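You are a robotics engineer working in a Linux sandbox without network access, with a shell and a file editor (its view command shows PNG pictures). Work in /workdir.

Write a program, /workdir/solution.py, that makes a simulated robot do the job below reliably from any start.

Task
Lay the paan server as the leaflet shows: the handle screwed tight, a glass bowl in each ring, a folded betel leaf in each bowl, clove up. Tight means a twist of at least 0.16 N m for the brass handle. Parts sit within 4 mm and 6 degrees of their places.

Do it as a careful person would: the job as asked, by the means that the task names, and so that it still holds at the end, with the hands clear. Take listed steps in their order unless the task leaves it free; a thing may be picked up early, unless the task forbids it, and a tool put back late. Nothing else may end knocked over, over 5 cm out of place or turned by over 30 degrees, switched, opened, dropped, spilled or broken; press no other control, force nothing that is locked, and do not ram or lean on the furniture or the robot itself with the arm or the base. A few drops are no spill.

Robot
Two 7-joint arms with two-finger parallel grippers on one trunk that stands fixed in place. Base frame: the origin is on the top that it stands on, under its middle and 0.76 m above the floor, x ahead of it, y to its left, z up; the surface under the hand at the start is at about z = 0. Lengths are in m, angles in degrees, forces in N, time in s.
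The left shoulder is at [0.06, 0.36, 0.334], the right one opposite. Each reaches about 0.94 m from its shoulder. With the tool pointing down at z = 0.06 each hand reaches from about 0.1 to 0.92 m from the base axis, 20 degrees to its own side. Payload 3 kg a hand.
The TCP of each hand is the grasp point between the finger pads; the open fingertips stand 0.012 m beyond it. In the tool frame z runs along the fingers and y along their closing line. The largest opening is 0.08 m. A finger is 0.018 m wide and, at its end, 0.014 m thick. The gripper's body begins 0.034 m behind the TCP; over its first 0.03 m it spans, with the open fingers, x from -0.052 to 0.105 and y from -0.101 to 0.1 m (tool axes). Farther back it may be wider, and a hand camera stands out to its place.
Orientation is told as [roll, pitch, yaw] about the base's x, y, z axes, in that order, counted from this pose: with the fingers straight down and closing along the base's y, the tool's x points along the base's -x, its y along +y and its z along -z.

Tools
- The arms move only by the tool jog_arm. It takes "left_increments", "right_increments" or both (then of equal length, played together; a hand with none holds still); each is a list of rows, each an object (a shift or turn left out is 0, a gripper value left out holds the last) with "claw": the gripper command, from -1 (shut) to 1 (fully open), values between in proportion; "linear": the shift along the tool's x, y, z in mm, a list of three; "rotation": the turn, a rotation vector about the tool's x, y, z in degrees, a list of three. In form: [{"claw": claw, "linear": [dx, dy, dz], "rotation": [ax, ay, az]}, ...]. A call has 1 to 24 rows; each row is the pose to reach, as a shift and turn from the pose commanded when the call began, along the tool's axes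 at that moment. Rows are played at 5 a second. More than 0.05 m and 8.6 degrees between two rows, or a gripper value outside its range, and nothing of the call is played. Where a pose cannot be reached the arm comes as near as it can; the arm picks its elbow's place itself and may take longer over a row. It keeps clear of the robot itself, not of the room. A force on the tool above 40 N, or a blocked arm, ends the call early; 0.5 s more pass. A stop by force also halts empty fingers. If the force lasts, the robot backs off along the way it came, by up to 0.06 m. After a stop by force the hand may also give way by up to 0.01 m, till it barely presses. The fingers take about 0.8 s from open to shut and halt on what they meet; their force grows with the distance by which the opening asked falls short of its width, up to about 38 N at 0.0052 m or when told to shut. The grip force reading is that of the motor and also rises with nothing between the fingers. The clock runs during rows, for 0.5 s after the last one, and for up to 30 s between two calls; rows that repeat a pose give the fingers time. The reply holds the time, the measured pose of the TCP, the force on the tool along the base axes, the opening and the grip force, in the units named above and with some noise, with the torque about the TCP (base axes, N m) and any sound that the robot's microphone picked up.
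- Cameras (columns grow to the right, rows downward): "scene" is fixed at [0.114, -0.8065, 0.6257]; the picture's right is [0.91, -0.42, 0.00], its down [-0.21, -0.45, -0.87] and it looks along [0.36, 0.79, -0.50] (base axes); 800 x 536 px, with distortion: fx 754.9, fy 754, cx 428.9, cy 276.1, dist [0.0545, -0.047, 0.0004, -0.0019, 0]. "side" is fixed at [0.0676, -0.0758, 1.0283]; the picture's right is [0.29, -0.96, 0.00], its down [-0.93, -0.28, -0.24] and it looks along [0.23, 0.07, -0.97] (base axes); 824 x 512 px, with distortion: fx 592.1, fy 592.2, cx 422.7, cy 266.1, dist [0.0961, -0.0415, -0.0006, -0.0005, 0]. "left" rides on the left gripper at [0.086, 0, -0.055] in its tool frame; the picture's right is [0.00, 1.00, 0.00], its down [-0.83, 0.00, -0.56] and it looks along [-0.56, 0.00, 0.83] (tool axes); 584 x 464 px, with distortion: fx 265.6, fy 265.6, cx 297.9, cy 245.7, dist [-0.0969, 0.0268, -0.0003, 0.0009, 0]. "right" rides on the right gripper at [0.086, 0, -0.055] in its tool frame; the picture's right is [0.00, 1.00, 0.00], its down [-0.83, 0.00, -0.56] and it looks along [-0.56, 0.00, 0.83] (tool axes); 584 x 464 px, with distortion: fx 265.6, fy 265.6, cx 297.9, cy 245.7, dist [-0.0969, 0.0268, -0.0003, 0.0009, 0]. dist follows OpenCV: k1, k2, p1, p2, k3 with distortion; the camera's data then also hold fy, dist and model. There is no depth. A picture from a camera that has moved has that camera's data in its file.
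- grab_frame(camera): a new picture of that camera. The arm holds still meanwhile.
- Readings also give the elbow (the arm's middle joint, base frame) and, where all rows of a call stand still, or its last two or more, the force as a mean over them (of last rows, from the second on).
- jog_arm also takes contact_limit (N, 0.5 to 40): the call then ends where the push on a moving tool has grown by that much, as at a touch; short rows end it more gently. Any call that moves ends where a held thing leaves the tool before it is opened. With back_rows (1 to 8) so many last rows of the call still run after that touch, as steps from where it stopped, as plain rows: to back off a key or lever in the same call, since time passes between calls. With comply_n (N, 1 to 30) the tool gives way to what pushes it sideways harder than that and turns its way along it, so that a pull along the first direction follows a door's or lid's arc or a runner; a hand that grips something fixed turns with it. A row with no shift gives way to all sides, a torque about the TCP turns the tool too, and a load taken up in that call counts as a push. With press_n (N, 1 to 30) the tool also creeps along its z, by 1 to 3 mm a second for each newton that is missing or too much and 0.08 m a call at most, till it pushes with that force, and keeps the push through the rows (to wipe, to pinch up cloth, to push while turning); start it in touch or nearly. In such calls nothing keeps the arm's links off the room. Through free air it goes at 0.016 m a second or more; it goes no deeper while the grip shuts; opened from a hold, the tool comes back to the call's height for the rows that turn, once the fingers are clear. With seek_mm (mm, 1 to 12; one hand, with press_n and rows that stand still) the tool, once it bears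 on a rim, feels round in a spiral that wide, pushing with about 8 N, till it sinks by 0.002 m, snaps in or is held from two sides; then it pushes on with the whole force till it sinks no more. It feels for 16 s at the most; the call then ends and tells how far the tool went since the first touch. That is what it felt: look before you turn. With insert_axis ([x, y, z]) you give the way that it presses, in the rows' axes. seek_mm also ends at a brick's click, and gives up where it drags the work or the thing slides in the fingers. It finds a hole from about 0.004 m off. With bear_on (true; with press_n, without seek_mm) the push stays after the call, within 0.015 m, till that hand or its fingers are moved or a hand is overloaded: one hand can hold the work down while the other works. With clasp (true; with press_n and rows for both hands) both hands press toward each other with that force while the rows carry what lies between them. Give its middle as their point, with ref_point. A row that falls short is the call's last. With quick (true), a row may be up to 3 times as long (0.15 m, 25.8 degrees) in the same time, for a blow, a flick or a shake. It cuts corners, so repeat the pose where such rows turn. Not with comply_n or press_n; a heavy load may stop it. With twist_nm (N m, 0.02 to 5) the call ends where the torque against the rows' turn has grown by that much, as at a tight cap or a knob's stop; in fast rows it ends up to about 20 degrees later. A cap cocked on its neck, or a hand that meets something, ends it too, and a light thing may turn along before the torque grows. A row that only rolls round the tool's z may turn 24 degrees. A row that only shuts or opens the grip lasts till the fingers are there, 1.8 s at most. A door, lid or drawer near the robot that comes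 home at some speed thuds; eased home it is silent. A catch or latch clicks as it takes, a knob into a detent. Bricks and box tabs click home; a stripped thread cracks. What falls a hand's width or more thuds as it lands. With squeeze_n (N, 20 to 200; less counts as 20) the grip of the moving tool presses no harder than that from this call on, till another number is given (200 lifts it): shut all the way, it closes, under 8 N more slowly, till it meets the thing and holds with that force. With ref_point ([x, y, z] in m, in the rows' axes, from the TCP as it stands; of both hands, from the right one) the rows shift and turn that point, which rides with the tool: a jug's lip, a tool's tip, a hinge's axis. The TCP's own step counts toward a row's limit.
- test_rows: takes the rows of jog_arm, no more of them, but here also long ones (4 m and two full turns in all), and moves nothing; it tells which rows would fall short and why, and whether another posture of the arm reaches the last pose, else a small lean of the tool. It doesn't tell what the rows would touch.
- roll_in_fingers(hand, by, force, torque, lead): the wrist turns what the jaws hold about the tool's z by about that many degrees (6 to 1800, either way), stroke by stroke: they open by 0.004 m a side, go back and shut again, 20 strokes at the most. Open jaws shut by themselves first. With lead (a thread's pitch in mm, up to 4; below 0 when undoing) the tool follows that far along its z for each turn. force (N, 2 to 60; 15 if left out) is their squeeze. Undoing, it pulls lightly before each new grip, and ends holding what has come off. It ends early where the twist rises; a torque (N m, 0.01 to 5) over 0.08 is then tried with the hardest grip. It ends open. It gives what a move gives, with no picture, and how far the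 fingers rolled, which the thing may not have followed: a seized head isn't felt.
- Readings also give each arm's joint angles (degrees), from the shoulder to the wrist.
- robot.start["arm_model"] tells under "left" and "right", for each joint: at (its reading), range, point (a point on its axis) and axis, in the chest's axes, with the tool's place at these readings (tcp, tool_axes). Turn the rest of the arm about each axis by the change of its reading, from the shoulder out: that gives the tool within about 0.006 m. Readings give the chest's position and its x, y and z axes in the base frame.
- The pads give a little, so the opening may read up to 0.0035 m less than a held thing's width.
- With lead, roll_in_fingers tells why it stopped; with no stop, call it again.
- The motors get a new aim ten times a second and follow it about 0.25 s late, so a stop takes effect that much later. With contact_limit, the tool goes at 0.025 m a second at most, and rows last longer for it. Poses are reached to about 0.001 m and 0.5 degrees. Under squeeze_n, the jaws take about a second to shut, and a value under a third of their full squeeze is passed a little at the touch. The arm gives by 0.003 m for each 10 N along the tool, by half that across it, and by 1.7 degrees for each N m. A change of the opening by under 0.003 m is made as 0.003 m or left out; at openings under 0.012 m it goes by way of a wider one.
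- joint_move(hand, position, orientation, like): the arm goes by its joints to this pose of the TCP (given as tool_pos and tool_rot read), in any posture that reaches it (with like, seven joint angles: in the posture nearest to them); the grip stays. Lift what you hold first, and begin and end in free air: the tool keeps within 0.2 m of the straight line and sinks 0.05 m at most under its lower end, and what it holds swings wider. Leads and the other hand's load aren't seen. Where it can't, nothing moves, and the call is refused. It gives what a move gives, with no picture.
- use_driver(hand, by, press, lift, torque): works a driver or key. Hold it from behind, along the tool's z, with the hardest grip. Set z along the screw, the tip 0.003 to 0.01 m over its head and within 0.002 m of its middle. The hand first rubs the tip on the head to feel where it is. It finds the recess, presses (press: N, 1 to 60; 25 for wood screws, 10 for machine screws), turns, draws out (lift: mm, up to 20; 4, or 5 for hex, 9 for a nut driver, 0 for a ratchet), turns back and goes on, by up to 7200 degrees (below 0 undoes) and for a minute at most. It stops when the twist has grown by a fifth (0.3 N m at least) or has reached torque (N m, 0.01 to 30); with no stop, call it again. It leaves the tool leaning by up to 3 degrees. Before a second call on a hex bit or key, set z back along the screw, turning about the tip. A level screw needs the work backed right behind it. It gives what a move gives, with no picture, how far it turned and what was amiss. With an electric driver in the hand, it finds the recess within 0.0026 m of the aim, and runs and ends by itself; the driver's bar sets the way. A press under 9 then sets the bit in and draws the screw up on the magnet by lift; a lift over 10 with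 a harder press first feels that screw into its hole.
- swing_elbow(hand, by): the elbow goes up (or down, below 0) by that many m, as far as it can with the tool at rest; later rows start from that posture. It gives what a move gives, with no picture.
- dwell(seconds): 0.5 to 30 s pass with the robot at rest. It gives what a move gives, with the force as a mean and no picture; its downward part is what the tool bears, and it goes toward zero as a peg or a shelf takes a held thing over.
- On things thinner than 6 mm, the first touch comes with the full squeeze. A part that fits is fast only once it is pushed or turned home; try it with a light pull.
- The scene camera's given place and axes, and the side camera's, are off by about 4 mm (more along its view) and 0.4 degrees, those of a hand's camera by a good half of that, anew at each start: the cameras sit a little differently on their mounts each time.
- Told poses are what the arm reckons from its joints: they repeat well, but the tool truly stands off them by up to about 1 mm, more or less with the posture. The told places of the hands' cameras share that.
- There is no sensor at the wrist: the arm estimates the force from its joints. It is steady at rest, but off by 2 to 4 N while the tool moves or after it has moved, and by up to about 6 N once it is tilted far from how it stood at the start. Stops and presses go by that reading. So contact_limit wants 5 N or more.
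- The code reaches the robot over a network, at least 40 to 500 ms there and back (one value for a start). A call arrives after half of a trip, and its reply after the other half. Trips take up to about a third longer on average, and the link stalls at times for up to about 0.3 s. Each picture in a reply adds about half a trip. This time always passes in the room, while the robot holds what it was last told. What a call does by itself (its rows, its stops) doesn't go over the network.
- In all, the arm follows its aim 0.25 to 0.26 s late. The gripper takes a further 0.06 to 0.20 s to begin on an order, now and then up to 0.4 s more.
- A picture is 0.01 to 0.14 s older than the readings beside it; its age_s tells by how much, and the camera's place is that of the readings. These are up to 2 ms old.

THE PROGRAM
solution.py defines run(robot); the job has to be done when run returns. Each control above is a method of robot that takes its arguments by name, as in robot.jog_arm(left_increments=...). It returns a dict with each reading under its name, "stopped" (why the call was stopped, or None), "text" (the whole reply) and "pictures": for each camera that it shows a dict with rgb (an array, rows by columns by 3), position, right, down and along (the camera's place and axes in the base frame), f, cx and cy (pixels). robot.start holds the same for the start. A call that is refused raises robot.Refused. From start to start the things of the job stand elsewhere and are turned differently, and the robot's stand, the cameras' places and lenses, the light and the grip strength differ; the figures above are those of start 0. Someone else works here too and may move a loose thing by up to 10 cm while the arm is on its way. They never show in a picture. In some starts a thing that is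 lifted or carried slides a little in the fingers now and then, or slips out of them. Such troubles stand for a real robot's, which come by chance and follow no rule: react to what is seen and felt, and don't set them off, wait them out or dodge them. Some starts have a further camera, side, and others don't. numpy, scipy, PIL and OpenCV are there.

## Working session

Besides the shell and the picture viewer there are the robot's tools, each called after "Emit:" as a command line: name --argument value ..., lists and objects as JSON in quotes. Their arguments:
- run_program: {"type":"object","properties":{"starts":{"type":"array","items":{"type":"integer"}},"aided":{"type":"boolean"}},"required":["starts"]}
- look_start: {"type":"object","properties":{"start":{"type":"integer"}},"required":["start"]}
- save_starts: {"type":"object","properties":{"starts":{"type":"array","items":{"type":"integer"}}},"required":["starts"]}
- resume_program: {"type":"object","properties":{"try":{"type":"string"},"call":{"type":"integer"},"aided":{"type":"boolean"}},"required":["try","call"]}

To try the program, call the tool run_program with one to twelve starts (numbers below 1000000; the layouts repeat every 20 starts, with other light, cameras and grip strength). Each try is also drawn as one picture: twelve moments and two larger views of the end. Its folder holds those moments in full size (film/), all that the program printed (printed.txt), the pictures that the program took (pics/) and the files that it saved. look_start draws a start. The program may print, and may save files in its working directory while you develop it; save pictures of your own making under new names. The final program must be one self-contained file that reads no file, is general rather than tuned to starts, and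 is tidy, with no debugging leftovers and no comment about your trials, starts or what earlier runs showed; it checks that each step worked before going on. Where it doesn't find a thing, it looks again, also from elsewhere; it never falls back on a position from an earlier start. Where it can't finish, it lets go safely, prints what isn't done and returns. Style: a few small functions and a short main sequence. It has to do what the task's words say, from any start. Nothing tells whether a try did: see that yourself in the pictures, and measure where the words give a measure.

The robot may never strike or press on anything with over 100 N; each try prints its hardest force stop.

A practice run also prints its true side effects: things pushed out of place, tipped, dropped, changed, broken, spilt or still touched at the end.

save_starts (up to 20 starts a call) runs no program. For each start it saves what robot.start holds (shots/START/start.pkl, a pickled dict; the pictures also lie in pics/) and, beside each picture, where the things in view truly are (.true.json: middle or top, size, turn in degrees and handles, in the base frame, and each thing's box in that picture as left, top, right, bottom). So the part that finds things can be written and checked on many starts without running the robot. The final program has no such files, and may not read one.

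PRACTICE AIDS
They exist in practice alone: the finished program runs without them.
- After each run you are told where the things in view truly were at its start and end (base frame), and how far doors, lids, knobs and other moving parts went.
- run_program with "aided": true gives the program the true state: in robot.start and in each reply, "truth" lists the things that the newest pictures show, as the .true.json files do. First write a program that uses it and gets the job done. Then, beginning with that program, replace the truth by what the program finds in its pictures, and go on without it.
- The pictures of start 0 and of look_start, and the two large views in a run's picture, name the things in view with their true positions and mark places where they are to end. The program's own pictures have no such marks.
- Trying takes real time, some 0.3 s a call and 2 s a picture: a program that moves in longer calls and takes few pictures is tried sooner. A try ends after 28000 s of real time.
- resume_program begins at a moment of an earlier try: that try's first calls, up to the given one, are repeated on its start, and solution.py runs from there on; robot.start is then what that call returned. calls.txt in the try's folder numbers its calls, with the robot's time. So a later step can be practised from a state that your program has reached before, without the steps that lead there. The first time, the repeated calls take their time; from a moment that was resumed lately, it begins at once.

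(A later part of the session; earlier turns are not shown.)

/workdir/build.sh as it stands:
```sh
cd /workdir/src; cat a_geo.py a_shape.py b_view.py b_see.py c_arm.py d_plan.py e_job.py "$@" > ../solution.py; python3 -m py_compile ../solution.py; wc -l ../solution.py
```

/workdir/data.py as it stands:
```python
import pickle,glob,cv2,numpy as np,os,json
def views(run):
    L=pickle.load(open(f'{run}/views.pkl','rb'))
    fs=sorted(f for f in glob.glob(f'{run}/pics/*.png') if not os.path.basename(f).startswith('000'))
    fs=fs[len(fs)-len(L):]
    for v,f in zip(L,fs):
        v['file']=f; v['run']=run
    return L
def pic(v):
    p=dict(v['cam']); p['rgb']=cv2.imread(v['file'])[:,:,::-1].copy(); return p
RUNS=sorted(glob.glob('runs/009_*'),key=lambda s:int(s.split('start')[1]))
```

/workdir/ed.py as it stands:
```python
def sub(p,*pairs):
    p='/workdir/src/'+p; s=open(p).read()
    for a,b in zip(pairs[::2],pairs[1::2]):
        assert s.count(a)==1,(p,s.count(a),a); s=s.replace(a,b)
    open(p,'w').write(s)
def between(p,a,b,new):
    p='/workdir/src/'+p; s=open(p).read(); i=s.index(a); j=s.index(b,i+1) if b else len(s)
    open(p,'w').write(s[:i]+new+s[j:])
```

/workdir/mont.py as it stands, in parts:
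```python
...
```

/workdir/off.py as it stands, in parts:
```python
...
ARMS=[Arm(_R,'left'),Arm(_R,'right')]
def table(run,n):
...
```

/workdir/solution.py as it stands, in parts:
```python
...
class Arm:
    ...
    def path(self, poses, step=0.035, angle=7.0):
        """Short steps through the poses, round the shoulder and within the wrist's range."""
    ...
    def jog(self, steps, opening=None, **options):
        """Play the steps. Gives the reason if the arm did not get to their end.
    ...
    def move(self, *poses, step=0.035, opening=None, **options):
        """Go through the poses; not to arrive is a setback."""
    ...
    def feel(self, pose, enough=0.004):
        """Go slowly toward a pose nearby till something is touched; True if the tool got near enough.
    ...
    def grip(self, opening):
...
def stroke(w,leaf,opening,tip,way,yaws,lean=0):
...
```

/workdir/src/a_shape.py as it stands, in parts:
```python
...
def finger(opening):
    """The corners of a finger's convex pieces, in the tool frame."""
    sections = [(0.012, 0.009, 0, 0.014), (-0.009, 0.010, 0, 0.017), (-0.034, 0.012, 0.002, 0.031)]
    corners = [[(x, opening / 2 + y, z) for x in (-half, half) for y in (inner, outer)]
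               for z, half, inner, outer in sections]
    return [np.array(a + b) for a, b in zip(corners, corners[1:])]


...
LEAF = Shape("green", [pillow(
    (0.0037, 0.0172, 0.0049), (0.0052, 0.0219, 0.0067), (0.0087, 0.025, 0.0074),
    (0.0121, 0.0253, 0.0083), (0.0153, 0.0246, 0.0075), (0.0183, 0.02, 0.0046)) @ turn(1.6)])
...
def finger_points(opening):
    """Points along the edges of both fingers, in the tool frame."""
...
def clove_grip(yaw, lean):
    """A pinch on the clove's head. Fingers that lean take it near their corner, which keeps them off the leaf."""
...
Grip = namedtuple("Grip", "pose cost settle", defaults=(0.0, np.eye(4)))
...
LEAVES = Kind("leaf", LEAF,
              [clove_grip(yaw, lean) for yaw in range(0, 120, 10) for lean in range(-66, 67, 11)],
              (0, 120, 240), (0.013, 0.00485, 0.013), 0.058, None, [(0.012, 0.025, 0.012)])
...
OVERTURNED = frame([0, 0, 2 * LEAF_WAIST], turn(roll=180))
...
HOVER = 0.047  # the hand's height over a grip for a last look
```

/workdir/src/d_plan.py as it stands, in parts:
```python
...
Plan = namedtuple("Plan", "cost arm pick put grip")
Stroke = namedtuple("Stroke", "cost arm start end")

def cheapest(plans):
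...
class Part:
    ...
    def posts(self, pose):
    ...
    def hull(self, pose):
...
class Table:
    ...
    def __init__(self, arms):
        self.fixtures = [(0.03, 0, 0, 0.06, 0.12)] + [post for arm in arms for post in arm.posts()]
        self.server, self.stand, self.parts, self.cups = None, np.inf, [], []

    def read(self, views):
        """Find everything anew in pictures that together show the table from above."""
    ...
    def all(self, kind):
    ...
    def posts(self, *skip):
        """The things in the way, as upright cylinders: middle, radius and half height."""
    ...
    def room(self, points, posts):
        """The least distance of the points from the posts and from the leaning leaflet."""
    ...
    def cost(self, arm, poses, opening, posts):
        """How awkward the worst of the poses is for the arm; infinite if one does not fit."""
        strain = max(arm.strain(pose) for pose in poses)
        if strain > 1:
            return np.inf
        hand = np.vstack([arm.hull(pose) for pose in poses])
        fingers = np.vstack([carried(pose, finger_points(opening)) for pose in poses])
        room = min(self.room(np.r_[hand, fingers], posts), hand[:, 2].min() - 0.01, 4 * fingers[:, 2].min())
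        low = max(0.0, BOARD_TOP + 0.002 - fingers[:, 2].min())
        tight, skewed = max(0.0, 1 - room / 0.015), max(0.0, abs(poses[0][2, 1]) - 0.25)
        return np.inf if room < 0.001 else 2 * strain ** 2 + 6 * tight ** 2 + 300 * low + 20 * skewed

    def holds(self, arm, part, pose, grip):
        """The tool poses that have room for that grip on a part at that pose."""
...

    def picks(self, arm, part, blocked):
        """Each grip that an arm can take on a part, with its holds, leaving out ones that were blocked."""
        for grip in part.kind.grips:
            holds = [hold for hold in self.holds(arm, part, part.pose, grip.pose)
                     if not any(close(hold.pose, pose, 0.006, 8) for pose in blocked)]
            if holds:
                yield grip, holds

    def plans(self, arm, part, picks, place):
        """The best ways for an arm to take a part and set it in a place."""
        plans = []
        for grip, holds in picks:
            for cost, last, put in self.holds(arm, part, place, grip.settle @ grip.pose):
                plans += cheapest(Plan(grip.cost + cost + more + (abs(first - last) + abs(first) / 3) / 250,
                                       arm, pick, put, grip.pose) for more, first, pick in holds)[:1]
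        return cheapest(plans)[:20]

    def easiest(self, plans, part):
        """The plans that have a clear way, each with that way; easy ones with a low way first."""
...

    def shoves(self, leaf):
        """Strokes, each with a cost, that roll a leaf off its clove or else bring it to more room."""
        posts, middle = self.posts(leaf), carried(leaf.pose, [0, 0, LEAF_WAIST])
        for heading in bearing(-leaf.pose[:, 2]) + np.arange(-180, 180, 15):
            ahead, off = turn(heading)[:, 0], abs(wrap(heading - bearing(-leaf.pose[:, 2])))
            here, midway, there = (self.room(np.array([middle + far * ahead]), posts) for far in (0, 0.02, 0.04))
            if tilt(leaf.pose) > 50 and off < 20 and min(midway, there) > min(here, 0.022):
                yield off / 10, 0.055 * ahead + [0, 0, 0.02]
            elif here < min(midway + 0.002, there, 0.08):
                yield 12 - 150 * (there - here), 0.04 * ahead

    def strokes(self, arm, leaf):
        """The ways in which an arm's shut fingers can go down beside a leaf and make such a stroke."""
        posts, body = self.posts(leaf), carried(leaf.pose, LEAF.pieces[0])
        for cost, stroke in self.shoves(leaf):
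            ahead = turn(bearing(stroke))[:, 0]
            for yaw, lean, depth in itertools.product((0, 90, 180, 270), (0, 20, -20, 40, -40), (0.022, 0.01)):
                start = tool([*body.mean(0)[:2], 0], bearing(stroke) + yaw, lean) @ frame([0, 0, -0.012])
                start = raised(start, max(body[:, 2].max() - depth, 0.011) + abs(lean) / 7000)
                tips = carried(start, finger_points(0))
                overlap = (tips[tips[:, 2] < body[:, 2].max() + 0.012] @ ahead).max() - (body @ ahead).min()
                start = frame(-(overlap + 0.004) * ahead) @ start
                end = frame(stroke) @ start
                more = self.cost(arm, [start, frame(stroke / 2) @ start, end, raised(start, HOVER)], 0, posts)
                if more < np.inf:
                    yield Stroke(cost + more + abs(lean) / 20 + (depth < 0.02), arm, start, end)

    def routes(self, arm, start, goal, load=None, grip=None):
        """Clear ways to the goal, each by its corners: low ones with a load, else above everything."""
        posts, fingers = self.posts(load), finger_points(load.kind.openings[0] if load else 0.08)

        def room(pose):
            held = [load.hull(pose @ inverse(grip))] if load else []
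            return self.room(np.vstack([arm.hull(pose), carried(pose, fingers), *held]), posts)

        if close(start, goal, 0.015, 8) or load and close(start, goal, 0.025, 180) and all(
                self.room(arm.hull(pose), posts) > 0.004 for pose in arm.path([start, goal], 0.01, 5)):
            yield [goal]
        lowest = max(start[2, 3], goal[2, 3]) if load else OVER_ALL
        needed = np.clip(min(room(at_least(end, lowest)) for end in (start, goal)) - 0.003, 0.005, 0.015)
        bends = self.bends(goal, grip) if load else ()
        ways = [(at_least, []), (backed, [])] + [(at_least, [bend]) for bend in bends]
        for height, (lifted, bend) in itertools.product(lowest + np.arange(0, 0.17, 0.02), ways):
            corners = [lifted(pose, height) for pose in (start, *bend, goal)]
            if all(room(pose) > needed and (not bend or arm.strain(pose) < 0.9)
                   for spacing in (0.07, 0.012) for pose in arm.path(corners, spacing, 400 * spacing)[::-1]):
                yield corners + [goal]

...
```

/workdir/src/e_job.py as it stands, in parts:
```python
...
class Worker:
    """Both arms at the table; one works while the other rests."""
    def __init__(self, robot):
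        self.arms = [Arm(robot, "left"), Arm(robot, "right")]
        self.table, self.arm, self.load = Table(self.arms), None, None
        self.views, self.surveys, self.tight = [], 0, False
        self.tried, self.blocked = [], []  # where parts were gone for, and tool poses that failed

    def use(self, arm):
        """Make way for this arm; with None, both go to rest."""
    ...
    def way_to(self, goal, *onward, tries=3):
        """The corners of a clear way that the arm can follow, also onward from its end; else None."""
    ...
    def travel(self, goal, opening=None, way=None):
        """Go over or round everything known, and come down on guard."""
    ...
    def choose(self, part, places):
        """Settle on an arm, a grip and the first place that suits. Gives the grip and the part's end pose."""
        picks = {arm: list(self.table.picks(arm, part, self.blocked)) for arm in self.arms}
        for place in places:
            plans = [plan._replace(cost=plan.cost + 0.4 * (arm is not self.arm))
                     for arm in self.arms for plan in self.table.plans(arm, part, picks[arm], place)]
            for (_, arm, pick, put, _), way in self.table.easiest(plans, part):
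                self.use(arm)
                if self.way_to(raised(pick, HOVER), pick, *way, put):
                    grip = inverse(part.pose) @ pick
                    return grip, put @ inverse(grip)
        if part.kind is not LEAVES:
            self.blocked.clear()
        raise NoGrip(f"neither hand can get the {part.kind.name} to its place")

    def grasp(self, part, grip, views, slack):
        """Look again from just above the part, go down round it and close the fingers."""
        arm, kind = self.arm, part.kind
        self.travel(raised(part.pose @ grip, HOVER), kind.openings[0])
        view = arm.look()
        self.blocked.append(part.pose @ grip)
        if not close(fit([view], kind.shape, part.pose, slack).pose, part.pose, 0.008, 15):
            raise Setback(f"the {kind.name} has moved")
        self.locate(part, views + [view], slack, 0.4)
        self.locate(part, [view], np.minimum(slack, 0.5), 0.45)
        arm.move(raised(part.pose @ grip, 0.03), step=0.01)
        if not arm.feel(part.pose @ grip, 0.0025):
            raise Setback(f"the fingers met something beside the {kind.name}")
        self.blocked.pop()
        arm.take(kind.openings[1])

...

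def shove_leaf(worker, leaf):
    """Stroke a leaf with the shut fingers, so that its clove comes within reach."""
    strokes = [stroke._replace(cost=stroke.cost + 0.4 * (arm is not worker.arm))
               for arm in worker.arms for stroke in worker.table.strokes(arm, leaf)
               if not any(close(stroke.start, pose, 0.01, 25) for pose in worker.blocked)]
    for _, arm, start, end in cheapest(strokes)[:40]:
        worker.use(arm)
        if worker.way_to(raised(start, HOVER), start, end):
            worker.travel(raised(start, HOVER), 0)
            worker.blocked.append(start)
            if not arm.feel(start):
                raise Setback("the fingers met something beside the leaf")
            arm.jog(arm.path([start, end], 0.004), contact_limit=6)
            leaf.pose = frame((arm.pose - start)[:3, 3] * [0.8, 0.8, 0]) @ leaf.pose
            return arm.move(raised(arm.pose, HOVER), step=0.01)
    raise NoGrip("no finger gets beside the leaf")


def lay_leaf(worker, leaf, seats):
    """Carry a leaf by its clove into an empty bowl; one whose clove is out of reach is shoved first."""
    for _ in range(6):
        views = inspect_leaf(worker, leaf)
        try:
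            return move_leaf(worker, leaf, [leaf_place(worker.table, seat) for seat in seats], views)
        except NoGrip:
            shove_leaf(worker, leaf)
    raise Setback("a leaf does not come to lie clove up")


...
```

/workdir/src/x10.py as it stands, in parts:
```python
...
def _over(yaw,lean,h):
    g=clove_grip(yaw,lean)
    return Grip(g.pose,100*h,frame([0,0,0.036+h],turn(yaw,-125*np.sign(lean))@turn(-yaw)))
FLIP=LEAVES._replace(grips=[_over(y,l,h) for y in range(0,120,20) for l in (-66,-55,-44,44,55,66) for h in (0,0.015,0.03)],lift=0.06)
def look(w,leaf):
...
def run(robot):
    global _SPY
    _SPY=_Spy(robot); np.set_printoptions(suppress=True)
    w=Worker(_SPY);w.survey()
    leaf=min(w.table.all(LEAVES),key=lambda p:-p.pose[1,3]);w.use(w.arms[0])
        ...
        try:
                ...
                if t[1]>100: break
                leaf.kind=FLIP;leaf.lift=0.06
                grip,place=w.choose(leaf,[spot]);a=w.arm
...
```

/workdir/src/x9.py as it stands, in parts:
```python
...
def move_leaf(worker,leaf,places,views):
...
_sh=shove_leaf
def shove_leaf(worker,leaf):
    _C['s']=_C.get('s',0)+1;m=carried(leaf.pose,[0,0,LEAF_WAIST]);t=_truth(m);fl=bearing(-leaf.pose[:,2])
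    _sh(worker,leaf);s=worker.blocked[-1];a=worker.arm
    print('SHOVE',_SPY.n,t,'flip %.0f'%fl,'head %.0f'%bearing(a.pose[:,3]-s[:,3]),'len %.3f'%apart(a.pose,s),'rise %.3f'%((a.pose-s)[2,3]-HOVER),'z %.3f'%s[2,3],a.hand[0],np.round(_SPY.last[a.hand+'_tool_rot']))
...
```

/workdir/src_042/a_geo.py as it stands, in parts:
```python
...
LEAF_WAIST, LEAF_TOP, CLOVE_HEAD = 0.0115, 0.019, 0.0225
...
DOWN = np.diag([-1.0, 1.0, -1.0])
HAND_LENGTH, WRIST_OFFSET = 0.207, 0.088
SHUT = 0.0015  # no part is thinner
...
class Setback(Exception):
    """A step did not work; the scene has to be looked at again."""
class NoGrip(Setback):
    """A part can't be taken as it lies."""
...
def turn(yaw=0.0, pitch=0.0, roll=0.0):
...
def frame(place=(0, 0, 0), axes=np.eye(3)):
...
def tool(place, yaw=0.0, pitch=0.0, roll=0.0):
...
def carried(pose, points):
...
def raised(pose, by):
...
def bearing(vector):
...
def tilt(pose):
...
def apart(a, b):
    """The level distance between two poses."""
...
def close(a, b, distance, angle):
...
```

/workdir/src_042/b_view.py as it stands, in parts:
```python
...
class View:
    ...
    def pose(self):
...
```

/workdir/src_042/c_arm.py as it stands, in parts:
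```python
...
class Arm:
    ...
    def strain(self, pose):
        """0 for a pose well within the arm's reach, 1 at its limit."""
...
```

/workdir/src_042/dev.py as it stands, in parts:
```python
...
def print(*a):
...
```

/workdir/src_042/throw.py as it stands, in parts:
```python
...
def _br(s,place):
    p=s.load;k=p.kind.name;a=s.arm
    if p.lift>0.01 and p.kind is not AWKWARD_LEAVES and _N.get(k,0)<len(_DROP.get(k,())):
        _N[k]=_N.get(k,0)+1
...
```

Emit:
resume_program --try "039_start9" --call 151 --aided true

```text
start 9: the program ran to its end; ended at 711 s after 197 calls; force stops 0; side effects: none; picture: runs/045_start9/film.png
truly, at the start (base frame, m): paan server middle [0.305, 0.055, 0.016], turned -90.0 degrees; glass serving bowl middle [0.237, 0.25, 0.035], turned -90.0 degrees; folded betel leaf middle [0.242, -0.148, 0.02], turned -65.0 degrees; glass serving bowl middle [0.355, 0.25, 0.035], turned -50.0 degrees; folded betel leaf middle [0.319, -0.133, 0.02], turned -18.0 degrees; glass serving bowl middle [0.473, 0.25, 0.035], turned -10.0 degrees; folded betel leaf middle [0.411, -0.147, 0.02], turned 147.0 degrees; brass handle middle [0.47, -0.138, 0.071], turned -90.0 degrees; lid middle [0.6, -0.38, 0.093], turned -102.0 degrees; steel cup of rock sugar middle [0.47, -0.255, 0.02], turned -90.0 degrees; leaflet middle [0.643, 0.02, 0.133], turned -90.0 degrees; steel cup of cardamom pods middle [0.415, -0.335, 0.02], turned -90.0 degrees; steel cup of fennel seeds middle [0.38, -0.25, 0.02], turned -90.0 degrees; honey jar middle [0.6, -0.38, 0.048], turned -102.0 degrees; glass bowl middle [0.693, 0.301, 0.027], turned -6.0 degrees; folded betel leaf piece middle [0.689, 0.301, 0.011], its own corners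 [[0.68, 0.289, 0.011], [0.679, 0.29, 0.014], [0.702, 0.312, 0.017], [0.705, 0.311, 0.016]], 52% lying open
truly, at the end (base frame, m): paan server middle [0.305, 0.055, 0.016], turned -90.0 degrees; glass serving bowl middle [0.272, -0.002, 0.043], turned -137.0 degrees; folded betel leaf middle [0.242, -0.148, 0.02], turned -65.0 degrees; glass serving bowl middle [0.368, 0.053, 0.043], turned -63.0 degrees; folded betel leaf middle [0.319, -0.133, 0.02], turned -18.0 degrees; glass serving bowl middle [0.272, 0.108, 0.043], turned 3.0 degrees; folded betel leaf middle [0.411, -0.147, 0.02], turned 147.0 degrees; brass handle middle [0.305, 0.055, 0.082], turned -59.0 degrees; leaf board middle [0.355, -0.138, 0.01], turned -90.0 degrees; steel cup of fennel seeds middle [0.38, -0.25, 0.02], turned -90.0 degrees; side plate middle [0.31, -0.535, 0.01], turned -90.0 degrees; steel cup of rock sugar middle [0.47, -0.255, 0.02], turned -90.0 degrees; lid middle [0.56, -0.55, 0.059], turned -12.0 degrees; steel cup of cardamom pods middle [0.415, -0.335, 0.02], turned -90.0 degrees; food box middle [0.56, -0.55, 0.03], turned -12.0 degrees; leaflet middle [0.643, 0.02, 0.133], turned -90.0 degrees
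sb fork12 rise neither hand can get the leaf to its place
sb fork12 rise neither hand can get the leaf to its place
sb fork12 rise neither hand can get the leaf to its place
sb fork18 rise neither hand can get the leaf to its place
sb fork18 rise neither hand can get the leaf to its place
sb fork18 rise neither hand can get the leaf to its place
sb shut level neither hand can get the leaf to its place
sb shut level neither hand can get the leaf to its place
sb shut rise neither hand can get the leaf to its place
sb shut rise neither hand can get the leaf to its place
sb fork12 level neither hand can get the leaf to its place
sb fork12 level neither hand can get the leaf to its place
```

```bash
cd /workdir && sed -n 1,60p off.py
```

```text
# offline harness
import sys,types,os
from data import *
from mont import mont
for _f in ('a_geo','a_shape','b_view','b_see'):
    if os.path.exists(f'src/{_f}.py'): exec(compile(open(f'src/{_f}.py').read(),f'src/{_f}.py','exec'),globals())
_arms={}
class FakeArm:
    def __init__(s,hand): s.mount=np.eye(4); s.hand=hand
def mk(v):
    a=_arms.setdefault((v['run'],v['hand']),FakeArm(v['hand']))
    r,p,y=v['rot']; a.pose=tool(v['pos'],y,p,r); a.opening=v['opening']
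    P=pic(v); w=View(P,a); w.v=v; w.bgr=P['rgb'][:,:,::-1].copy(); return w
def tr(v,name): return [t for t in v['truth'] if t['name']==name]
SERV,BOWLN,LEAFN,HANDN='paan server','glass serving bowl','folded betel leaf','brass handle'
def draw(w,shape,pose,im=None,col=(255,0,255),z=1):
    im=cv2.resize(w.bgr,None,fx=z,fy=z,interpolation=cv2.INTER_CUBIC) if im is None else im
    for p in outline(w,shape,pose)[1]: cv2.circle(im,tuple(np.rint((p+.5)*z-.5).astype(int)),1 if z>2 else 0,col,-1)
    return im
def crop(w,im,P,half,z=1,size=320):
    c=(w.project(P)+.5)*z-.5;h=half*w.scale(np.asarray(P))*z
    M=np.array([[2*h/size,0,c[0]-h],[0,2*h/size,c[1]-h]])
    return cv2.warpAffine(im,M,(size,size),flags=cv2.INTER_LINEAR|cv2.WARP_INVERSE_MAP)
def loadcal():
    if os.path.exists('cal.pkl'):
        for k,m in pickle.load(open('cal.pkl','rb')).items(): _arms.setdefault(k,FakeArm(k[1])).mount=m
np.set_printoptions(precision=2,suppress=True,linewidth=200)
SH=None
def fits(run): return pickle.load(open(run+'/fits.pkl','rb'))
def at(run,n):
    v=[v for v in views(run) if v['call']<=n][-1]; w=mk(v)
    m=[f['mount'] for f in fits(run) if f['hand']==v['hand']]
    if m: w.arm.mount=m[-1]
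    return w
SHAPES=(SERVER,HANDLE,BOWL,LEAF)
def showfit(run,n,z=1):
    w=at(run,n);f=max([f for f in fits(run) if f['n']==n],key=lambda f:f['match']);sh=SHAPES[f['shape']]
    im=cv2.resize(w.bgr,None,fx=z,fy=z,interpolation=cv2.INTER_CUBIC)
    pts,px,out,ok=(rim_edges if sh is BOWL else edges)(w,sh,f['pose'],0.0003)
    for p,o in zip(w.project(carried(f['pose'],pts)),ok): cv2.circle(im,tuple(np.rint((p+.5)*z-.5).astype(int)),1,(255,255,0) if o else (255,0,255),-1)
    cv2.putText(im,'%s %d m%.2f'%(run[5:],n,f['match']),(3,14),0,0.5,(0,255,255));return im
for _f in ('c_arm','d_plan'): exec(compile(open(f'src/{_f}.py').read(),f'src/{_f}.py','exec'),globals())
class _R:
    start=pickle.load(open('shots/0/start.pkl','rb')); Refused=Exception
ARMS=[Arm(_R,'left'),Arm(_R,'right')]
def table(run,n):
    vs=[v for v in views(run) if v['call']<=n and v['stack'][-2]=='survey'][-4:]
    T=Table(ARMS); W=[at(run,v['call']) for v in vs]; T.read(W); T.W=W; return T
```

```bash
cd /workdir && cat > t34.py <<'E'
from off import *
T=table('runs/045_start9',40)
leaf=[p for p in T.all(LEAVES)][0]
spot=frame([0.36,0.265,0.008]);leaf.pose=spot
for tot in (110,125):
  for h in (0,0.02,0.04,0.06):
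    def _over(yaw,lean,h):
        g=clove_grip(yaw,lean)
        return Grip(g.pose,100*h,frame([0,0,0.036+h],turn(yaw,-tot*np.sign(lean))@turn(-yaw)))
    leaf.kind=LEAVES._replace(grips=[_over(y,l,h) for y in range(0,120,20) for l in (-66,-55,-44,-33,33,44,55,66)])
    o=[]
    for a in ARMS:
        pk=list(T.picks(a,leaf,[]));pl=T.plans(a,leaf,pk,spot);o.append((len(pk),len(pl),pl and round(pl[0].cost,1),sum(1 for _ in itertools.islice(T.easiest(pl,leaf),3))))
    print(tot,h,o)
E
OMP_NUM_THREADS=1 python3 t34.py
```

```text
110 0 [(22, 0, [], 0), (16, 0, [], 0)]
110 0.02 [(22, 2, np.float64(7.8), 2), (16, 0, [], 0)]
110 0.04 [(22, 4, np.float64(5.3), 3), (16, 0, [], 0)]
110 0.06 [(22, 6, np.float64(7.3), 3), (16, 2, np.float64(10.5), 1)]
125 0 [(22, 0, [], 0), (16, 0, [], 0)]
125 0.02 [(22, 0, [], 0), (16, 0, [], 0)]
125 0.04 [(22, 0, [], 0), (16, 0, [], 0)]
125 0.06 [(22, 3, np.float64(7.4), 3), (16, 0, [], 0)]
```

```bash
cd /workdir && python3 - <<'E'
from ed import *
sub('x10.py','-125*np.sign','-112*np.sign','for y in range(0,120,20) for l in (-66,-55,-44,44,55,66) for h in (0,0.015,0.03)]','for y in range(0,120,10) for l in (-55,-44,-33,33,44,55) for h in (0.02,0.035,0.05)]',
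'''                leaf.kind=FLIP;''','''                if apart(leaf.pose,spot)>0.05:
                    leaf.lift=0.058;move_leaf(w,leaf,[spot],v);v,t=look(w,leaf)
                leaf.kind=FLIP;''')
E
sh build.sh dev.py x10.py
```

```text
1552 ../solution.py
```

Emit:
resume_program --try "039_start9" --call 151 --aided true

```text
start 9: the program ran to its end; ended at 1448 s after 452 calls; force stops 0; side effects: none; picture: runs/046_start9/film.png
truly, at the start (base frame, m): paan server middle [0.305, 0.055, 0.016], turned -90.0 degrees; glass serving bowl middle [0.237, 0.25, 0.035], turned -90.0 degrees; folded betel leaf middle [0.242, -0.148, 0.02], turned -65.0 degrees; glass serving bowl middle [0.355, 0.25, 0.035], turned -50.0 degrees; folded betel leaf middle [0.319, -0.133, 0.02], turned -18.0 degrees; glass serving bowl middle [0.473, 0.25, 0.035], turned -10.0 degrees; folded betel leaf middle [0.411, -0.147, 0.02], turned 147.0 degrees; brass handle middle [0.47, -0.138, 0.071], turned -90.0 degrees; lid middle [0.6, -0.38, 0.093], turned -102.0 degrees; steel cup of rock sugar middle [0.47, -0.255, 0.02], turned -90.0 degrees; leaflet middle [0.643, 0.02, 0.133], turned -90.0 degrees; steel cup of cardamom pods middle [0.415, -0.335, 0.02], turned -90.0 degrees; steel cup of fennel seeds middle [0.38, -0.25, 0.02], turned -90.0 degrees; honey jar middle [0.6, -0.38, 0.048], turned -102.0 degrees; glass bowl middle [0.693, 0.301, 0.027], turned -6.0 degrees; folded betel leaf piece middle [0.689, 0.301, 0.011], its own corners [[0.68, 0.289, 0.011], [0.679, 0.29, 0.014], [0.702, 0.312, 0.017], [0.705, 0.311, 0.016]], 52% lying open
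truly, at the end (base frame, m): paan server middle [0.305, 0.055, 0.016], turned -90.0 degrees; glass serving bowl middle [0.272, -0.002, 0.043], turned -137.0 degrees; folded betel leaf middle [0.242, -0.148, 0.02], turned -65.0 degrees; glass serving bowl middle [0.368, 0.053, 0.043], turned -63.0 degrees; folded betel leaf middle [0.35, 0.23, 0.02], turned 0.0 degrees; glass serving bowl middle [0.272, 0.108, 0.043], turned 3.0 degrees; folded betel leaf middle [0.411, -0.147, 0.02], turned 147.0 degrees; brass handle middle [0.305, 0.055, 0.082], turned -59.0 degrees; bowl board middle [0.355, 0.25, 0.004], turned -90.0 degrees; side plate middle [0.31, -0.535, 0.01], turned -90.0 degrees; lid middle [0.56, -0.55, 0.059], turned -12.0 degrees; fresh betel leaf middle [0.397, 0.416, 0.005], its own corners [[0.359, 0.455, 0.005], [0.345, 0.406, 0.006], [0.402, 0.39, 0.005], [0.416, 0.437, 0.004]], 100% lying open; fresh betel leaf middle [0.321, 0.455, 0.005], its own corners [[0.297, 0.398, 0.004], [0.355, 0.404, 0.005], [0.324, 0.52, 0.004], [0.321, 0.52, 0.004]], 100% lying open; steel thali middle [0.37, 0.46, 0.012], turned -90.0 degrees; food box middle [0.56, -0.55, 0.03], turned -12.0 degrees; fresh betel leaf middle [0.399, 0.494, 0.005], its own corners [[0.341, 0.511, 0.004], [0.356, 0.452, 0.006], [0.412, 0.462, 0.005], [0.395, 0.529, 0.004]], 100% lying open
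sb fork12 rise the leaf is not where it was expected
sb fork12 rise the leaf is not where it was expected
sb fork12 rise the leaf is not where it was expected
sb fork18 rise the leaf is not where it was expected
sb fork18 rise the leaf is not where it was expected
sb fork18 rise the leaf is not where it was expected
sb shut level the leaf is not where it was expected
sb shut level the leaf is not where it was expected
sb shut rise the leaf is not where it was expected
sb shut rise neither hand can get the leaf to its place
sb fork12 level the leaf is not where it was expected
sb fork12 level the leaf is not where it was expected
```

```bash
cd /workdir && grep -v "test:\|find_bowls\|seat_bowls\|check_server\| grip \|dwelt" runs/046_start9/log.txt | cut -c1-170 | sed -n 4,32p; grep "fit.*grasp" runs/046_start9/log.txt | tail -3
```

```text
 clove 52 True yaw 101.9 leaf [ 316 -133    8] t0.0 err [ 1.  -1.   0.5] T0 y-0.1 f0.98
 fit 62 grasp r 1 m0.98 leaf [ 315 -133    8] t0.0 err [-0.3 -1.5  0.5] T0 y0.4
 fit 62 grasp r 3 m0.90 leaf [ 316 -133    8] t0.0 err [ 0.8 -1.1  0.5] T0 y0.5
 fit 62 grasp r 1 m1.00 leaf [ 315 -133    8] t0.0 err [ 0.1 -1.4  0.5] T0 y0.5
 green 71 1709.0 0.89 leaf [ 315 -133   38] t0.3 err [-0.7 -1.3 -0.1] T0 y0.5
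 green 76 2948.0 0.97 leaf [361 264  65] t0.4 err [-0.5 -1.4 -0.1] T1 y0.2
 clove 93 True yaw 119.6 leaf [360 262   8] t0.0 err [ 0.2 -0.9  0.5] T0 y-0.4 f0.93
 fit 103 grasp l 1 m0.53 leaf [362 265   8] t0.0 err [2.4 1.6 0.5] T0 y-1.0
 fit 103 grasp l 3 m0.78 leaf [360 262   8] t0.0 err [ 0.2 -0.8  0.5] T0 y-0.5
 fit 103 grasp l 1 m0.32 leaf [360 263   8] t0.0 err [ 0.3 -0.5  0.5] T0 y-0.5
sb fork12 rise the leaf is not where it was expected
 clove 121 True yaw 119.6 leaf [360 262   8] t0.0 err [ 0.  -1.1  0.5] T0 y-0.4 f0.93
 fit 132 grasp l 1 m0.55 leaf [362 265   8] t0.0 err [2.  1.9 0.5] T0 y0.9
 fit 132 grasp l 3 m0.79 leaf [360 262   8] t0.0 err [ 0.1 -0.9  0.5] T0 y-0.1
 fit 132 grasp l 1 m0.33 leaf [360 262   8] t0.0 err [ 0.1 -0.7  0.5] T0 y-0.1
sb fork12 rise the leaf is not where it was expected
 clove 152 True yaw 119.5 leaf [360 262   8] t0.0 err [-0.1 -0.8  0.5] T0 y-0.5 f0.93
 fit 161 grasp l 1 m0.65 leaf [363 264   8] t0.0 err [3.3 1.3 0.5] T0 y0.9
 fit 161 grasp l 3 m0.81 leaf [360 262   8] t0.0 err [-0.  -0.7  0.5] T0 y-0.6
 fit 161 grasp l 1 m0.37 leaf [360 262   8] t0.0 err [ 0.1 -0.6  0.5] T0 y-0.6
sb fork12 rise the leaf is not where it was expected
 clove 180 True yaw 119.6 leaf [360 262   8] t0.0 err [-0.2 -1.1  0.5] T0 y-0.4 f0.93
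 fit 191 grasp l 1 m0.57 leaf [363 264   8] t0.0 err [2.7 1.2 0.5] T0 y0.5
 fit 191 grasp l 3 m0.78 leaf [360 262   8] t0.0 err [-0.2 -0.9  0.5] T0 y-0.6
 fit 191 grasp l 1 m0.42 leaf [360 262   8] t0.0 err [-0.1 -0.6  0.5] T0 y-0.7
sb fork18 rise the leaf is not where it was expected
 clove 210 True yaw 119.7 leaf [360 262   8] t0.0 err [ 0.  -1.   0.5] T0 y-0.3 f0.93
 fit 219 grasp l 1 m0.45 leaf [361 263   8] t0.0 err [ 0.5 -0.5  0.5] T0 y0.1
 fit 219 grasp l 3 m0.98 leaf [360 262   8] t0.0 err [ 0.  -0.9  0.5] T0 y-0.5
 fit 450 grasp l 1 m0.55 leaf [347 231   8] t0.0 err [1.2 1.1 0.5] T0 y-0.9
 fit 450 grasp l 3 m0.78 leaf [346 229   8] t0.0 err [ 0.5 -1.4  0.5] T0 y-0.6
 fit 450 grasp l 1 m0.27 leaf [347 229   8] t0.0 err [ 0.5 -1.1  0.5] T0 y-0.6
```

```bash
cd /workdir && cat >> src/x10.py <<'E'
_loc=Worker.locate
Worker.locate=lambda s,part,views,slack,least=0.6: None if part.kind is FLIP and len(views)==1 else _loc(s,part,views,slack,least)
E
sh build.sh dev.py x10.py
```

```text
1554 ../solution.py
```

Emit:
resume_program --try "046_start9" --call 244 --aided true

```text
start 9: the program ran to its end; ended at 3021 s after 1225 calls; force stops 0; side effects: none; picture: runs/047_start9/film.png
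truly, at the start (base frame, m): paan server middle [0.305, 0.055, 0.016], turned -90.0 degrees; glass serving bowl middle [0.237, 0.25, 0.035], turned -90.0 degrees; folded betel leaf middle [0.242, -0.148, 0.02], turned -65.0 degrees; glass serving bowl middle [0.355, 0.25, 0.035], turned -50.0 degrees; folded betel leaf middle [0.319, -0.133, 0.02], turned -18.0 degrees; glass serving bowl middle [0.473, 0.25, 0.035], turned -10.0 degrees; folded betel leaf middle [0.411, -0.147, 0.02], turned 147.0 degrees; brass handle middle [0.47, -0.138, 0.071], turned -90.0 degrees; lid middle [0.6, -0.38, 0.093], turned -102.0 degrees; steel cup of rock sugar middle [0.47, -0.255, 0.02], turned -90.0 degrees; leaflet middle [0.643, 0.02, 0.133], turned -90.0 degrees; steel cup of cardamom pods middle [0.415, -0.335, 0.02], turned -90.0 degrees; steel cup of fennel seeds middle [0.38, -0.25, 0.02], turned -90.0 degrees; honey jar middle [0.6, -0.38, 0.048], turned -102.0 degrees; glass bowl middle [0.693, 0.301, 0.027], turned -6.0 degrees; folded betel leaf piece middle [0.689, 0.301, 0.011], its own corners [[0.68, 0.289, 0.011], [0.679, 0.29, 0.014], [0.702, 0.312, 0.017], [0.705, 0.311, 0.016]], 52% lying open
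truly, at the end (base frame, m): paan server middle [0.305, 0.055, 0.016], turned -90.0 degrees; glass serving bowl middle [0.272, -0.002, 0.043], turned -137.0 degrees; folded betel leaf middle [0.242, -0.148, 0.02], turned -65.0 degrees; glass serving bowl middle [0.367, 0.053, 0.043], turned -63.0 degrees; folded betel leaf middle [0.566, 0.253, 0.012], turned 2.0 degrees; glass serving bowl middle [0.272, 0.108, 0.043], turned 3.0 degrees; folded betel leaf middle [0.411, -0.147, 0.02], turned 147.0 degrees; brass handle middle [0.305, 0.055, 0.082], turned -59.0 degrees; steel tumbler middle [0.615, 0.415, 0.049], turned -90.0 degrees; glass bowl middle [0.693, 0.301, 0.027], turned -6.0 degrees; folded betel leaf piece middle [0.689, 0.301, 0.011], its own corners [[0.68, 0.289, 0.011], [0.679, 0.29, 0.014], [0.702, 0.312, 0.017], [0.705, 0.311, 0.016]], 52% lying open; bowl board middle [0.355, 0.25, 0.004], turned -90.0 degrees; side plate middle [0.31, -0.535, 0.01], turned -90.0 degrees; fresh betel leaf middle [0.397, 0.417, 0.005], its own corners [[0.359, 0.456, 0.005], [0.345, 0.406, 0.006], [0.402, 0.391, 0.005], [0.416, 0.438, 0.004]], 100% lying open; dark betel leaf piece middle [0.696, 0.301, 0.006], its own corners [[0.685, 0.284, 0.006], [0.675, 0.297, 0.006], [0.702, 0.317, 0.006], [0.714, 0.296, 0.007]], 100% lying open; pointed betel leaf piece middle [0.703, 0.313, 0.009], its own corners [[0.69, 0.296, 0.005], [0.678, 0.313, 0.006], [0.723, 0.315, 0.018], [0.723, 0.314, 0.017]], 100% lying open
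fork12 rise ([389, 151, 9], 140) top 0.035 -> 37 moved [  0. -14.]
fork12 rise ([420, 136, 13], 141) top 0.034 -> 42 moved [18.  5.]
sb fork12 rise the leaf is not in the fingers
fork18 rise ([490, 229, 23], 86) top 0.051 -> 0 moved [51. 13.]
fork18 rise ([370, 255, 17], 141) top 0.039 -> 141 moved [52. -2.]
fork18 rise ([402, 296, 17], 141) top 0.043 -> 57 moved [27. -6.]
shut level ([399, 215, 21], 141) top 0.043 -> 0 moved [67. -2.]
shut level ([431, 232, 21], 141) top 0.040 -> 141 moved [51.  0.]
shut rise ([476, 257, 21], 141) top 0.040 -> 0 moved [89. 13.]
sb shut rise neither hand can get the leaf to its place
sb fork12 level neither hand can get the leaf to its place
sb fork12 level neither hand can get the leaf to its place
```

```bash
cd /workdir && grep -v "test:\|find_bowls\|seat_bowls\|check_server\| grip \|dwelt" runs/044_start3/log.txt | cut -c1-200 | sed -n 4,24p
cat > t35.py <<'E'
from off import *
T=table('runs/044_start3',40)
leaf=min(T.all(LEAVES),key=lambda p:apart(p.pose,T.server))
if tilt(leaf.pose)<90: leaf.pose=leaf.pose@OVERTURNED
print(leaf.pose[:3,3],tilt(leaf.pose),bearing(-leaf.pose[:,2]))
import time;t=time.time()
S=cheapest([s for a in ARMS for s in T.strokes(a,leaf)]);print(len(S),time.time()-t)
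low=[s for s in S if s.start[2,3]<0.03]
for s in S[:4]+low[:8]: print(round(s.cost,1),s.arm.hand,s.start[:3,3].round(3),round(bearing((s.end-s.start)[:,3])),round(tilt(s.start@frame(axes=DOWN))),round(s.arm.strain(s.start),2),round(T.room(s.arm.hull(s.start),T.posts(leaf)),3),round(T.room(s.arm.hull(s.end),T.posts(leaf)),3))
E
OMP_NUM_THREADS=1 python3 t35.py
```

```text
 clove 42 False yaw 103.4 leaf [180  22  24] t136.3 err [-1.3 -1.9  4.2] T140 y2.2 f0.84
SHOVE 49 ([180, 35, 13], 140) flip -86 head -86 len 0.055 rise 0.020 z 0.037 r [   0.   -0. -176.]
 clove 58 False yaw 96.1 leaf [180  26  23] t180.0 err [-0.4  1.9 -2.5] T140 y2.1 f0.95
   stop 63 stopped in row 7 (right hand): the arm was blocked rows 12 from [0.1701, 0.072, 0.0718] [-1.4, -0.5, 0.9] to [0.1712, 0.0713, 0.0531] [-1.3, -0.2, 1.5] 0.0 31.4
Setback: the fingers met something beside the leaf
   call 65 t 536.3 ['stops so far: 1']
   call 67 t 541.9 ['stops so far: 1']
   call 68 t 543.5 ['stops so far: 1']
   call 71 t 546.3 ['stops so far: 1']
   call 74 t 551.9 ['stops so far: 1']
   call 75 t 553.6 ['stops so far: 1']
   call 77 t 556.6 ['stops so far: 1']
   call 80 t 559.3 ['stops so far: 1']
 survey 81 6.5s stand 0.554 cups 3 [('h', 305, 104, 21, 0), ('l', 179, 31, 7, 41), ('l', 320, -48, 8, 0), ('l', 500, -31, 6, 34), ('b', 271, 50, 18, 0), ('b', 273, 158, 20, 0), ('b', 367, 104, 18, 0)]
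   call 83 t 569.1 ['stops so far: 1']
   call 84 t 571.0 ['stops so far: 1']
   call 87 t 574.7 ['stops so far: 1']
   call 88 t 576.6 ['stops so far: 1']
 clove 89 False yaw 102.9 leaf [180  16  23] t137.4 err [-0.5 -1.   3. ] T140 y3.1 f0.63
   call 91 t 586.4 ['stops so far: 1']
   call 94 t 592.4 ['stops so far: 1']
[0.18 0.02 0.02] 137.13825716865617 -82.91319746260315
29 2.7695376873016357
1.6 right [0.17 0.07 0.04] -83 0 0.0 0.01 0.026
2.3 right [0.17 0.08 0.03] -83 20 0.0 0.017 0.008
3.1 right [0.16 0.07 0.04] -68 0 0.0 0.01 0.025
3.2 right [0.17 0.07 0.04] -83 20 0.0 0.015 0.008
2.3 right [0.17 0.08 0.03] -83 20 0.0 0.017 0.008
6.0 right [0.18 0.08 0.03] -98 20 0.0 0.016 0.005
6.1 right [0.16 0.07 0.03] -68 20 0.0 0.003 0.009
7.7 left [0.16 0.07 0.03] -68 20 0.65 0.003 0.009
11.8 left [ 0.2  -0.01  0.03] 127 20 0.0 0.016 0.012
12.6 right [ 0.2  -0.01  0.03] 127 20 0.31 0.016 0.012
```

```bash
cd /workdir && python3 - <<'E'
from ed import *
between('d_plan.py','    def shoves(','    def routes(','''    def shoves(self, leaf):
        """Strokes that roll a leaf off its clove or else bring it to more room: a cost and two shifts each."""
        posts, middle = self.posts(leaf), carried(leaf.pose, [0, 0, LEAF_WAIST])
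        for off in range(-180, 180, 15):
            ahead = turn(bearing(-leaf.pose[:, 2]) + off)[:, 0]
            here, midway, there = (self.room(np.array([middle + far * ahead]), posts) for far in (0, 0.02, 0.04))
            if tilt(leaf.pose) > 50 and abs(off) < 20 and min(midway, there) > min(here, 0.022):
                yield abs(off) / 10, np.outer([0.032, 0.06], ahead) + [0, 0, 0.017]
            elif here < min(midway + 0.002, there, 0.08):
                yield 14 - 150 * (there - here), np.outer([0.02, 0.04], ahead)

    def strokes(self, arm, leaf):
        """The ways in which an arm's fingertips can go down beside a leaf and make such a stroke."""
        posts, body = self.posts(leaf), carried(leaf.pose, LEAF.pieces[0])
        top, opening = body[:, 2].max(), LEAVES.openings[0]
        for (cost, shifts), yaw, lean, depth in itertools.product(
                self.shoves(leaf), (0, 90, 180, 270), (0, 20, -20, 40, -40), (0.022, 0.013)):
            ahead, height = turn(bearing(shifts[0]))[:, 0], max(top - depth, 0.011) + abs(lean) / 7000
            start = tool([*body.mean(0)[:2], height], bearing(ahead) + yaw, lean) @ frame([0, 0, -FINGERTIP])
            tips = carried(start, finger_points(opening))
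            overlap = (tips[tips[:, 2] < top + 0.012] @ ahead).max() - (body @ ahead).min()
            poses = [frame(shift - (overlap + 0.004) * ahead) @ start for shift in (0, *shifts)]
            more = self.cost(arm, [*poses, raised(poses[0], HOVER)], opening, posts)
            if more < np.inf:
                yield Stroke(cost + more + abs(lean) / 20 + yaw % 180 / 90 + 5 * (depth < 0.02), arm, poses)

''')
sub('d_plan.py','"cost arm start end"','"cost arm poses"',
'''        self.server, self.stand, self.parts, self.cups = None, np.inf, [], []
''','''        self.server, self.stand, self.parts, self.cups = None, np.inf, [], []
        self.failed = []  # tool poses that were gone for in vain
''','''        return np.inf if room < 0.001 else 2 * strain ** 2 + 6 * tight ** 2 + 300 * low + 20 * skewed
''','''        failures = sum(close(poses[0], pose, 0.006, 8) for pose in self.failed)
        return np.inf if room < 0.001 else 2 * strain ** 2 + 6 * tight ** 2 + 300 * low + 20 * (skewed + failures)
''')
between('d_plan.py','    def picks(','    def plans(','''    def picks(self, arm, part):
        """Each grip that an arm can take on a part, with its holds."""
        return [(grip, holds) for grip in part.kind.grips
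                if (holds := list(self.holds(arm, part, part.pose, grip.pose)))]

''')
sub('a_geo.py','HAND_LENGTH, WRIST_OFFSET = 0.207, 0.088','HAND_LENGTH, WRIST_OFFSET, FINGERTIP = 0.207, 0.088, 0.012')
sub('a_shape.py','sections = [(0.012, 0.009','sections = [(FINGERTIP, 0.009')
sub('e_job.py','''        self.tried, self.blocked = [], []  # where parts were gone for, and tool poses that failed
''','''        self.tried = []  # where parts were gone for
''','list(self.table.picks(arm, part, self.blocked))','self.table.picks(arm, part)',
'''        if part.kind is not LEAVES:
            self.blocked.clear()
''','','self.blocked.append(part.pose @ grip)','self.table.failed.append(part.pose @ grip)','self.blocked.pop()','self.table.failed.pop()')
between('e_job.py','def shove_leaf','def lay_leaf','''def shove_leaf(worker, leaf):
    """Stroke a leaf with the fingertips, so that its clove comes within reach."""
    strokes = [stroke._replace(cost=stroke.cost + 0.4 * (arm is not worker.arm))
               for arm in worker.arms for stroke in worker.table.strokes(arm, leaf)]
    for _, arm, poses in cheapest(strokes)[:30]:
        worker.use(arm)
        if worker.way_to(raised(poses[0], HOVER), *poses):
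            worker.travel(raised(poses[0], HOVER), LEAVES.openings[0])
            worker.table.failed.append(poses[0])
            if not arm.feel(poses[0]):
                raise Setback("the fingers met something beside the leaf")
            arm.jog(arm.path(poses, 0.004), contact_limit=6)
            leaf.pose = frame((arm.pose - poses[0])[:3, 3] * [0.7, 0.7, 0]) @ leaf.pose
            return arm.move(raised(arm.pose, HOVER), step=0.01)
    raise NoGrip("no finger gets beside the leaf")


''')
for f in ('x8.py','x9.py'): sub(f,'worker.blocked[-1]','worker.table.failed[-1]')
E
sed -i 's/ and p.kind is not AWKWARD_LEAVES//' src/throw.py; sh build.sh dev.py x9.py; grep -n "blocked" solution.py
```

```text
1532 ../solution.py
764:            if close(self.pose, pose, enough, 3) or "blocked" in str(stopped):
```

Emit:
resume_program --try "039_start3" --call 208 --aided true

```text
start 3: the program ran to its end; ended at 794 s after 193 calls; force stops 0; side effects: none; picture: runs/048_start3/film.png
truly, at the start (base frame, m): paan server middle [0.305, 0.105, 0.016], turned -90.0 degrees; glass serving bowl middle [0.237, 0.3, 0.035], turned -90.0 degrees; folded betel leaf middle [0.214, -0.122, 0.02], turned 50.0 degrees; glass serving bowl middle [0.355, 0.3, 0.035], turned -50.0 degrees; folded betel leaf middle [0.322, -0.044, 0.02], turned 79.0 degrees; glass serving bowl middle [0.473, 0.3, 0.035], turned -10.0 degrees; folded betel leaf middle [0.507, -0.023, 0.016], turned -8.0 degrees; brass handle middle [0.47, -0.088, 0.071], turned -90.0 degrees; lid middle [0.6, -0.33, 0.093], turned -102.0 degrees; leaflet middle [0.648, 0.041, 0.133], turned -92.0 degrees; honey jar middle [0.6, -0.33, 0.048], turned -102.0 degrees; steel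 cup of rock sugar middle [0.47, -0.205, 0.02], turned -90.0 degrees; steel cup of cardamom pods middle [0.415, -0.285, 0.02], turned -90.0 degrees; steel cup of fennel seeds middle [0.38, -0.2, 0.02], turned -90.0 degrees; glass bowl middle [0.64, 0.348, 0.027], turned 20.0 degrees; folded betel leaf piece middle [0.635, 0.347, 0.011], its own corners [[0.633, 0.332, 0.011], [0.632, 0.333, 0.014], [0.643, 0.362, 0.017], [0.646, 0.363, 0.016]], 52% lying open
truly, at the end (base frame, m): paan server middle [0.305, 0.105, 0.016], turned -90.0 degrees; glass serving bowl middle [0.271, 0.051, 0.043], turned -165.0 degrees; folded betel leaf middle [0.37, 0.106, 0.033], turned 30.0 degrees; glass serving bowl middle [0.367, 0.104, 0.043], turned -65.0 degrees; folded betel leaf middle [0.326, -0.05, 0.02], turned 81.0 degrees; glass serving bowl middle [0.273, 0.158, 0.043], turned 5.0 degrees; folded betel leaf middle [0.508, -0.022, 0.015], turned -2.0 degrees; brass handle middle [0.305, 0.105, 0.082], turned -60.0 degrees; bowl board middle [0.355, 0.3, 0.004], turned -90.0 degrees; leaf board middle [0.362, -0.094, 0.01], turned -88.0 degrees; leaflet middle [0.648, 0.041, 0.133], turned -92.0 degrees; steel cup of fennel seeds middle [0.38, -0.2, 0.02], turned -90.0 degrees; steel cup of rock sugar middle [0.47, -0.205, 0.02], turned -90.0 degrees; folded betel leaf piece middle [0.635, 0.347, 0.011], its own corners [[0.633, 0.332, 0.011], [0.632, 0.333, 0.014], [0.643, 0.362, 0.017], [0.646, 0.363, 0.016]], 52% lying open; glass bowl middle [0.64, 0.348, 0.027], turned 20.0 degrees; fresh betel leaf middle [0.397, 0.466, 0.005], its own corners [[0.359, 0.505, 0.005], [0.345, 0.456, 0.006], [0.402, 0.44, 0.005], [0.416, 0.487, 0.004]], 100% lying open
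SHOVE 49 ([180, 35, 13], 140) flip -86 head -86 len 0.060 rise 0.017 z 0.026 r [   0.   20. -176.]
SHOVE 65 ([180, 21, 13], 140) flip 67 head -82 len 0.040 rise -0.001 z 0.025 r [  -0.   20. -172.]
SHOVE 81 ([183, -5, 13], 140) flip -92 head -91 len 0.060 rise 0.017 z 0.027 r [  0.  20. 178.]
SHOVE 105 ([183, -19, 13], 140) flip -83 head -98 len 0.046 rise 0.017 z 0.025 r [  0.  20. 172.]
SHOVE 124 ([174, -33, 13], 140) flip -54 head -54 len 0.059 rise 0.016 z 0.033 l [  -0.   -0. -144.]
SHOVE 139 ([171, -45, 13], 140) flip -31 head -31 len 0.060 rise 0.017 z 0.023 l [  0.   0. 149.]
Setback: a leaf does not come to lie clove up
laid
```

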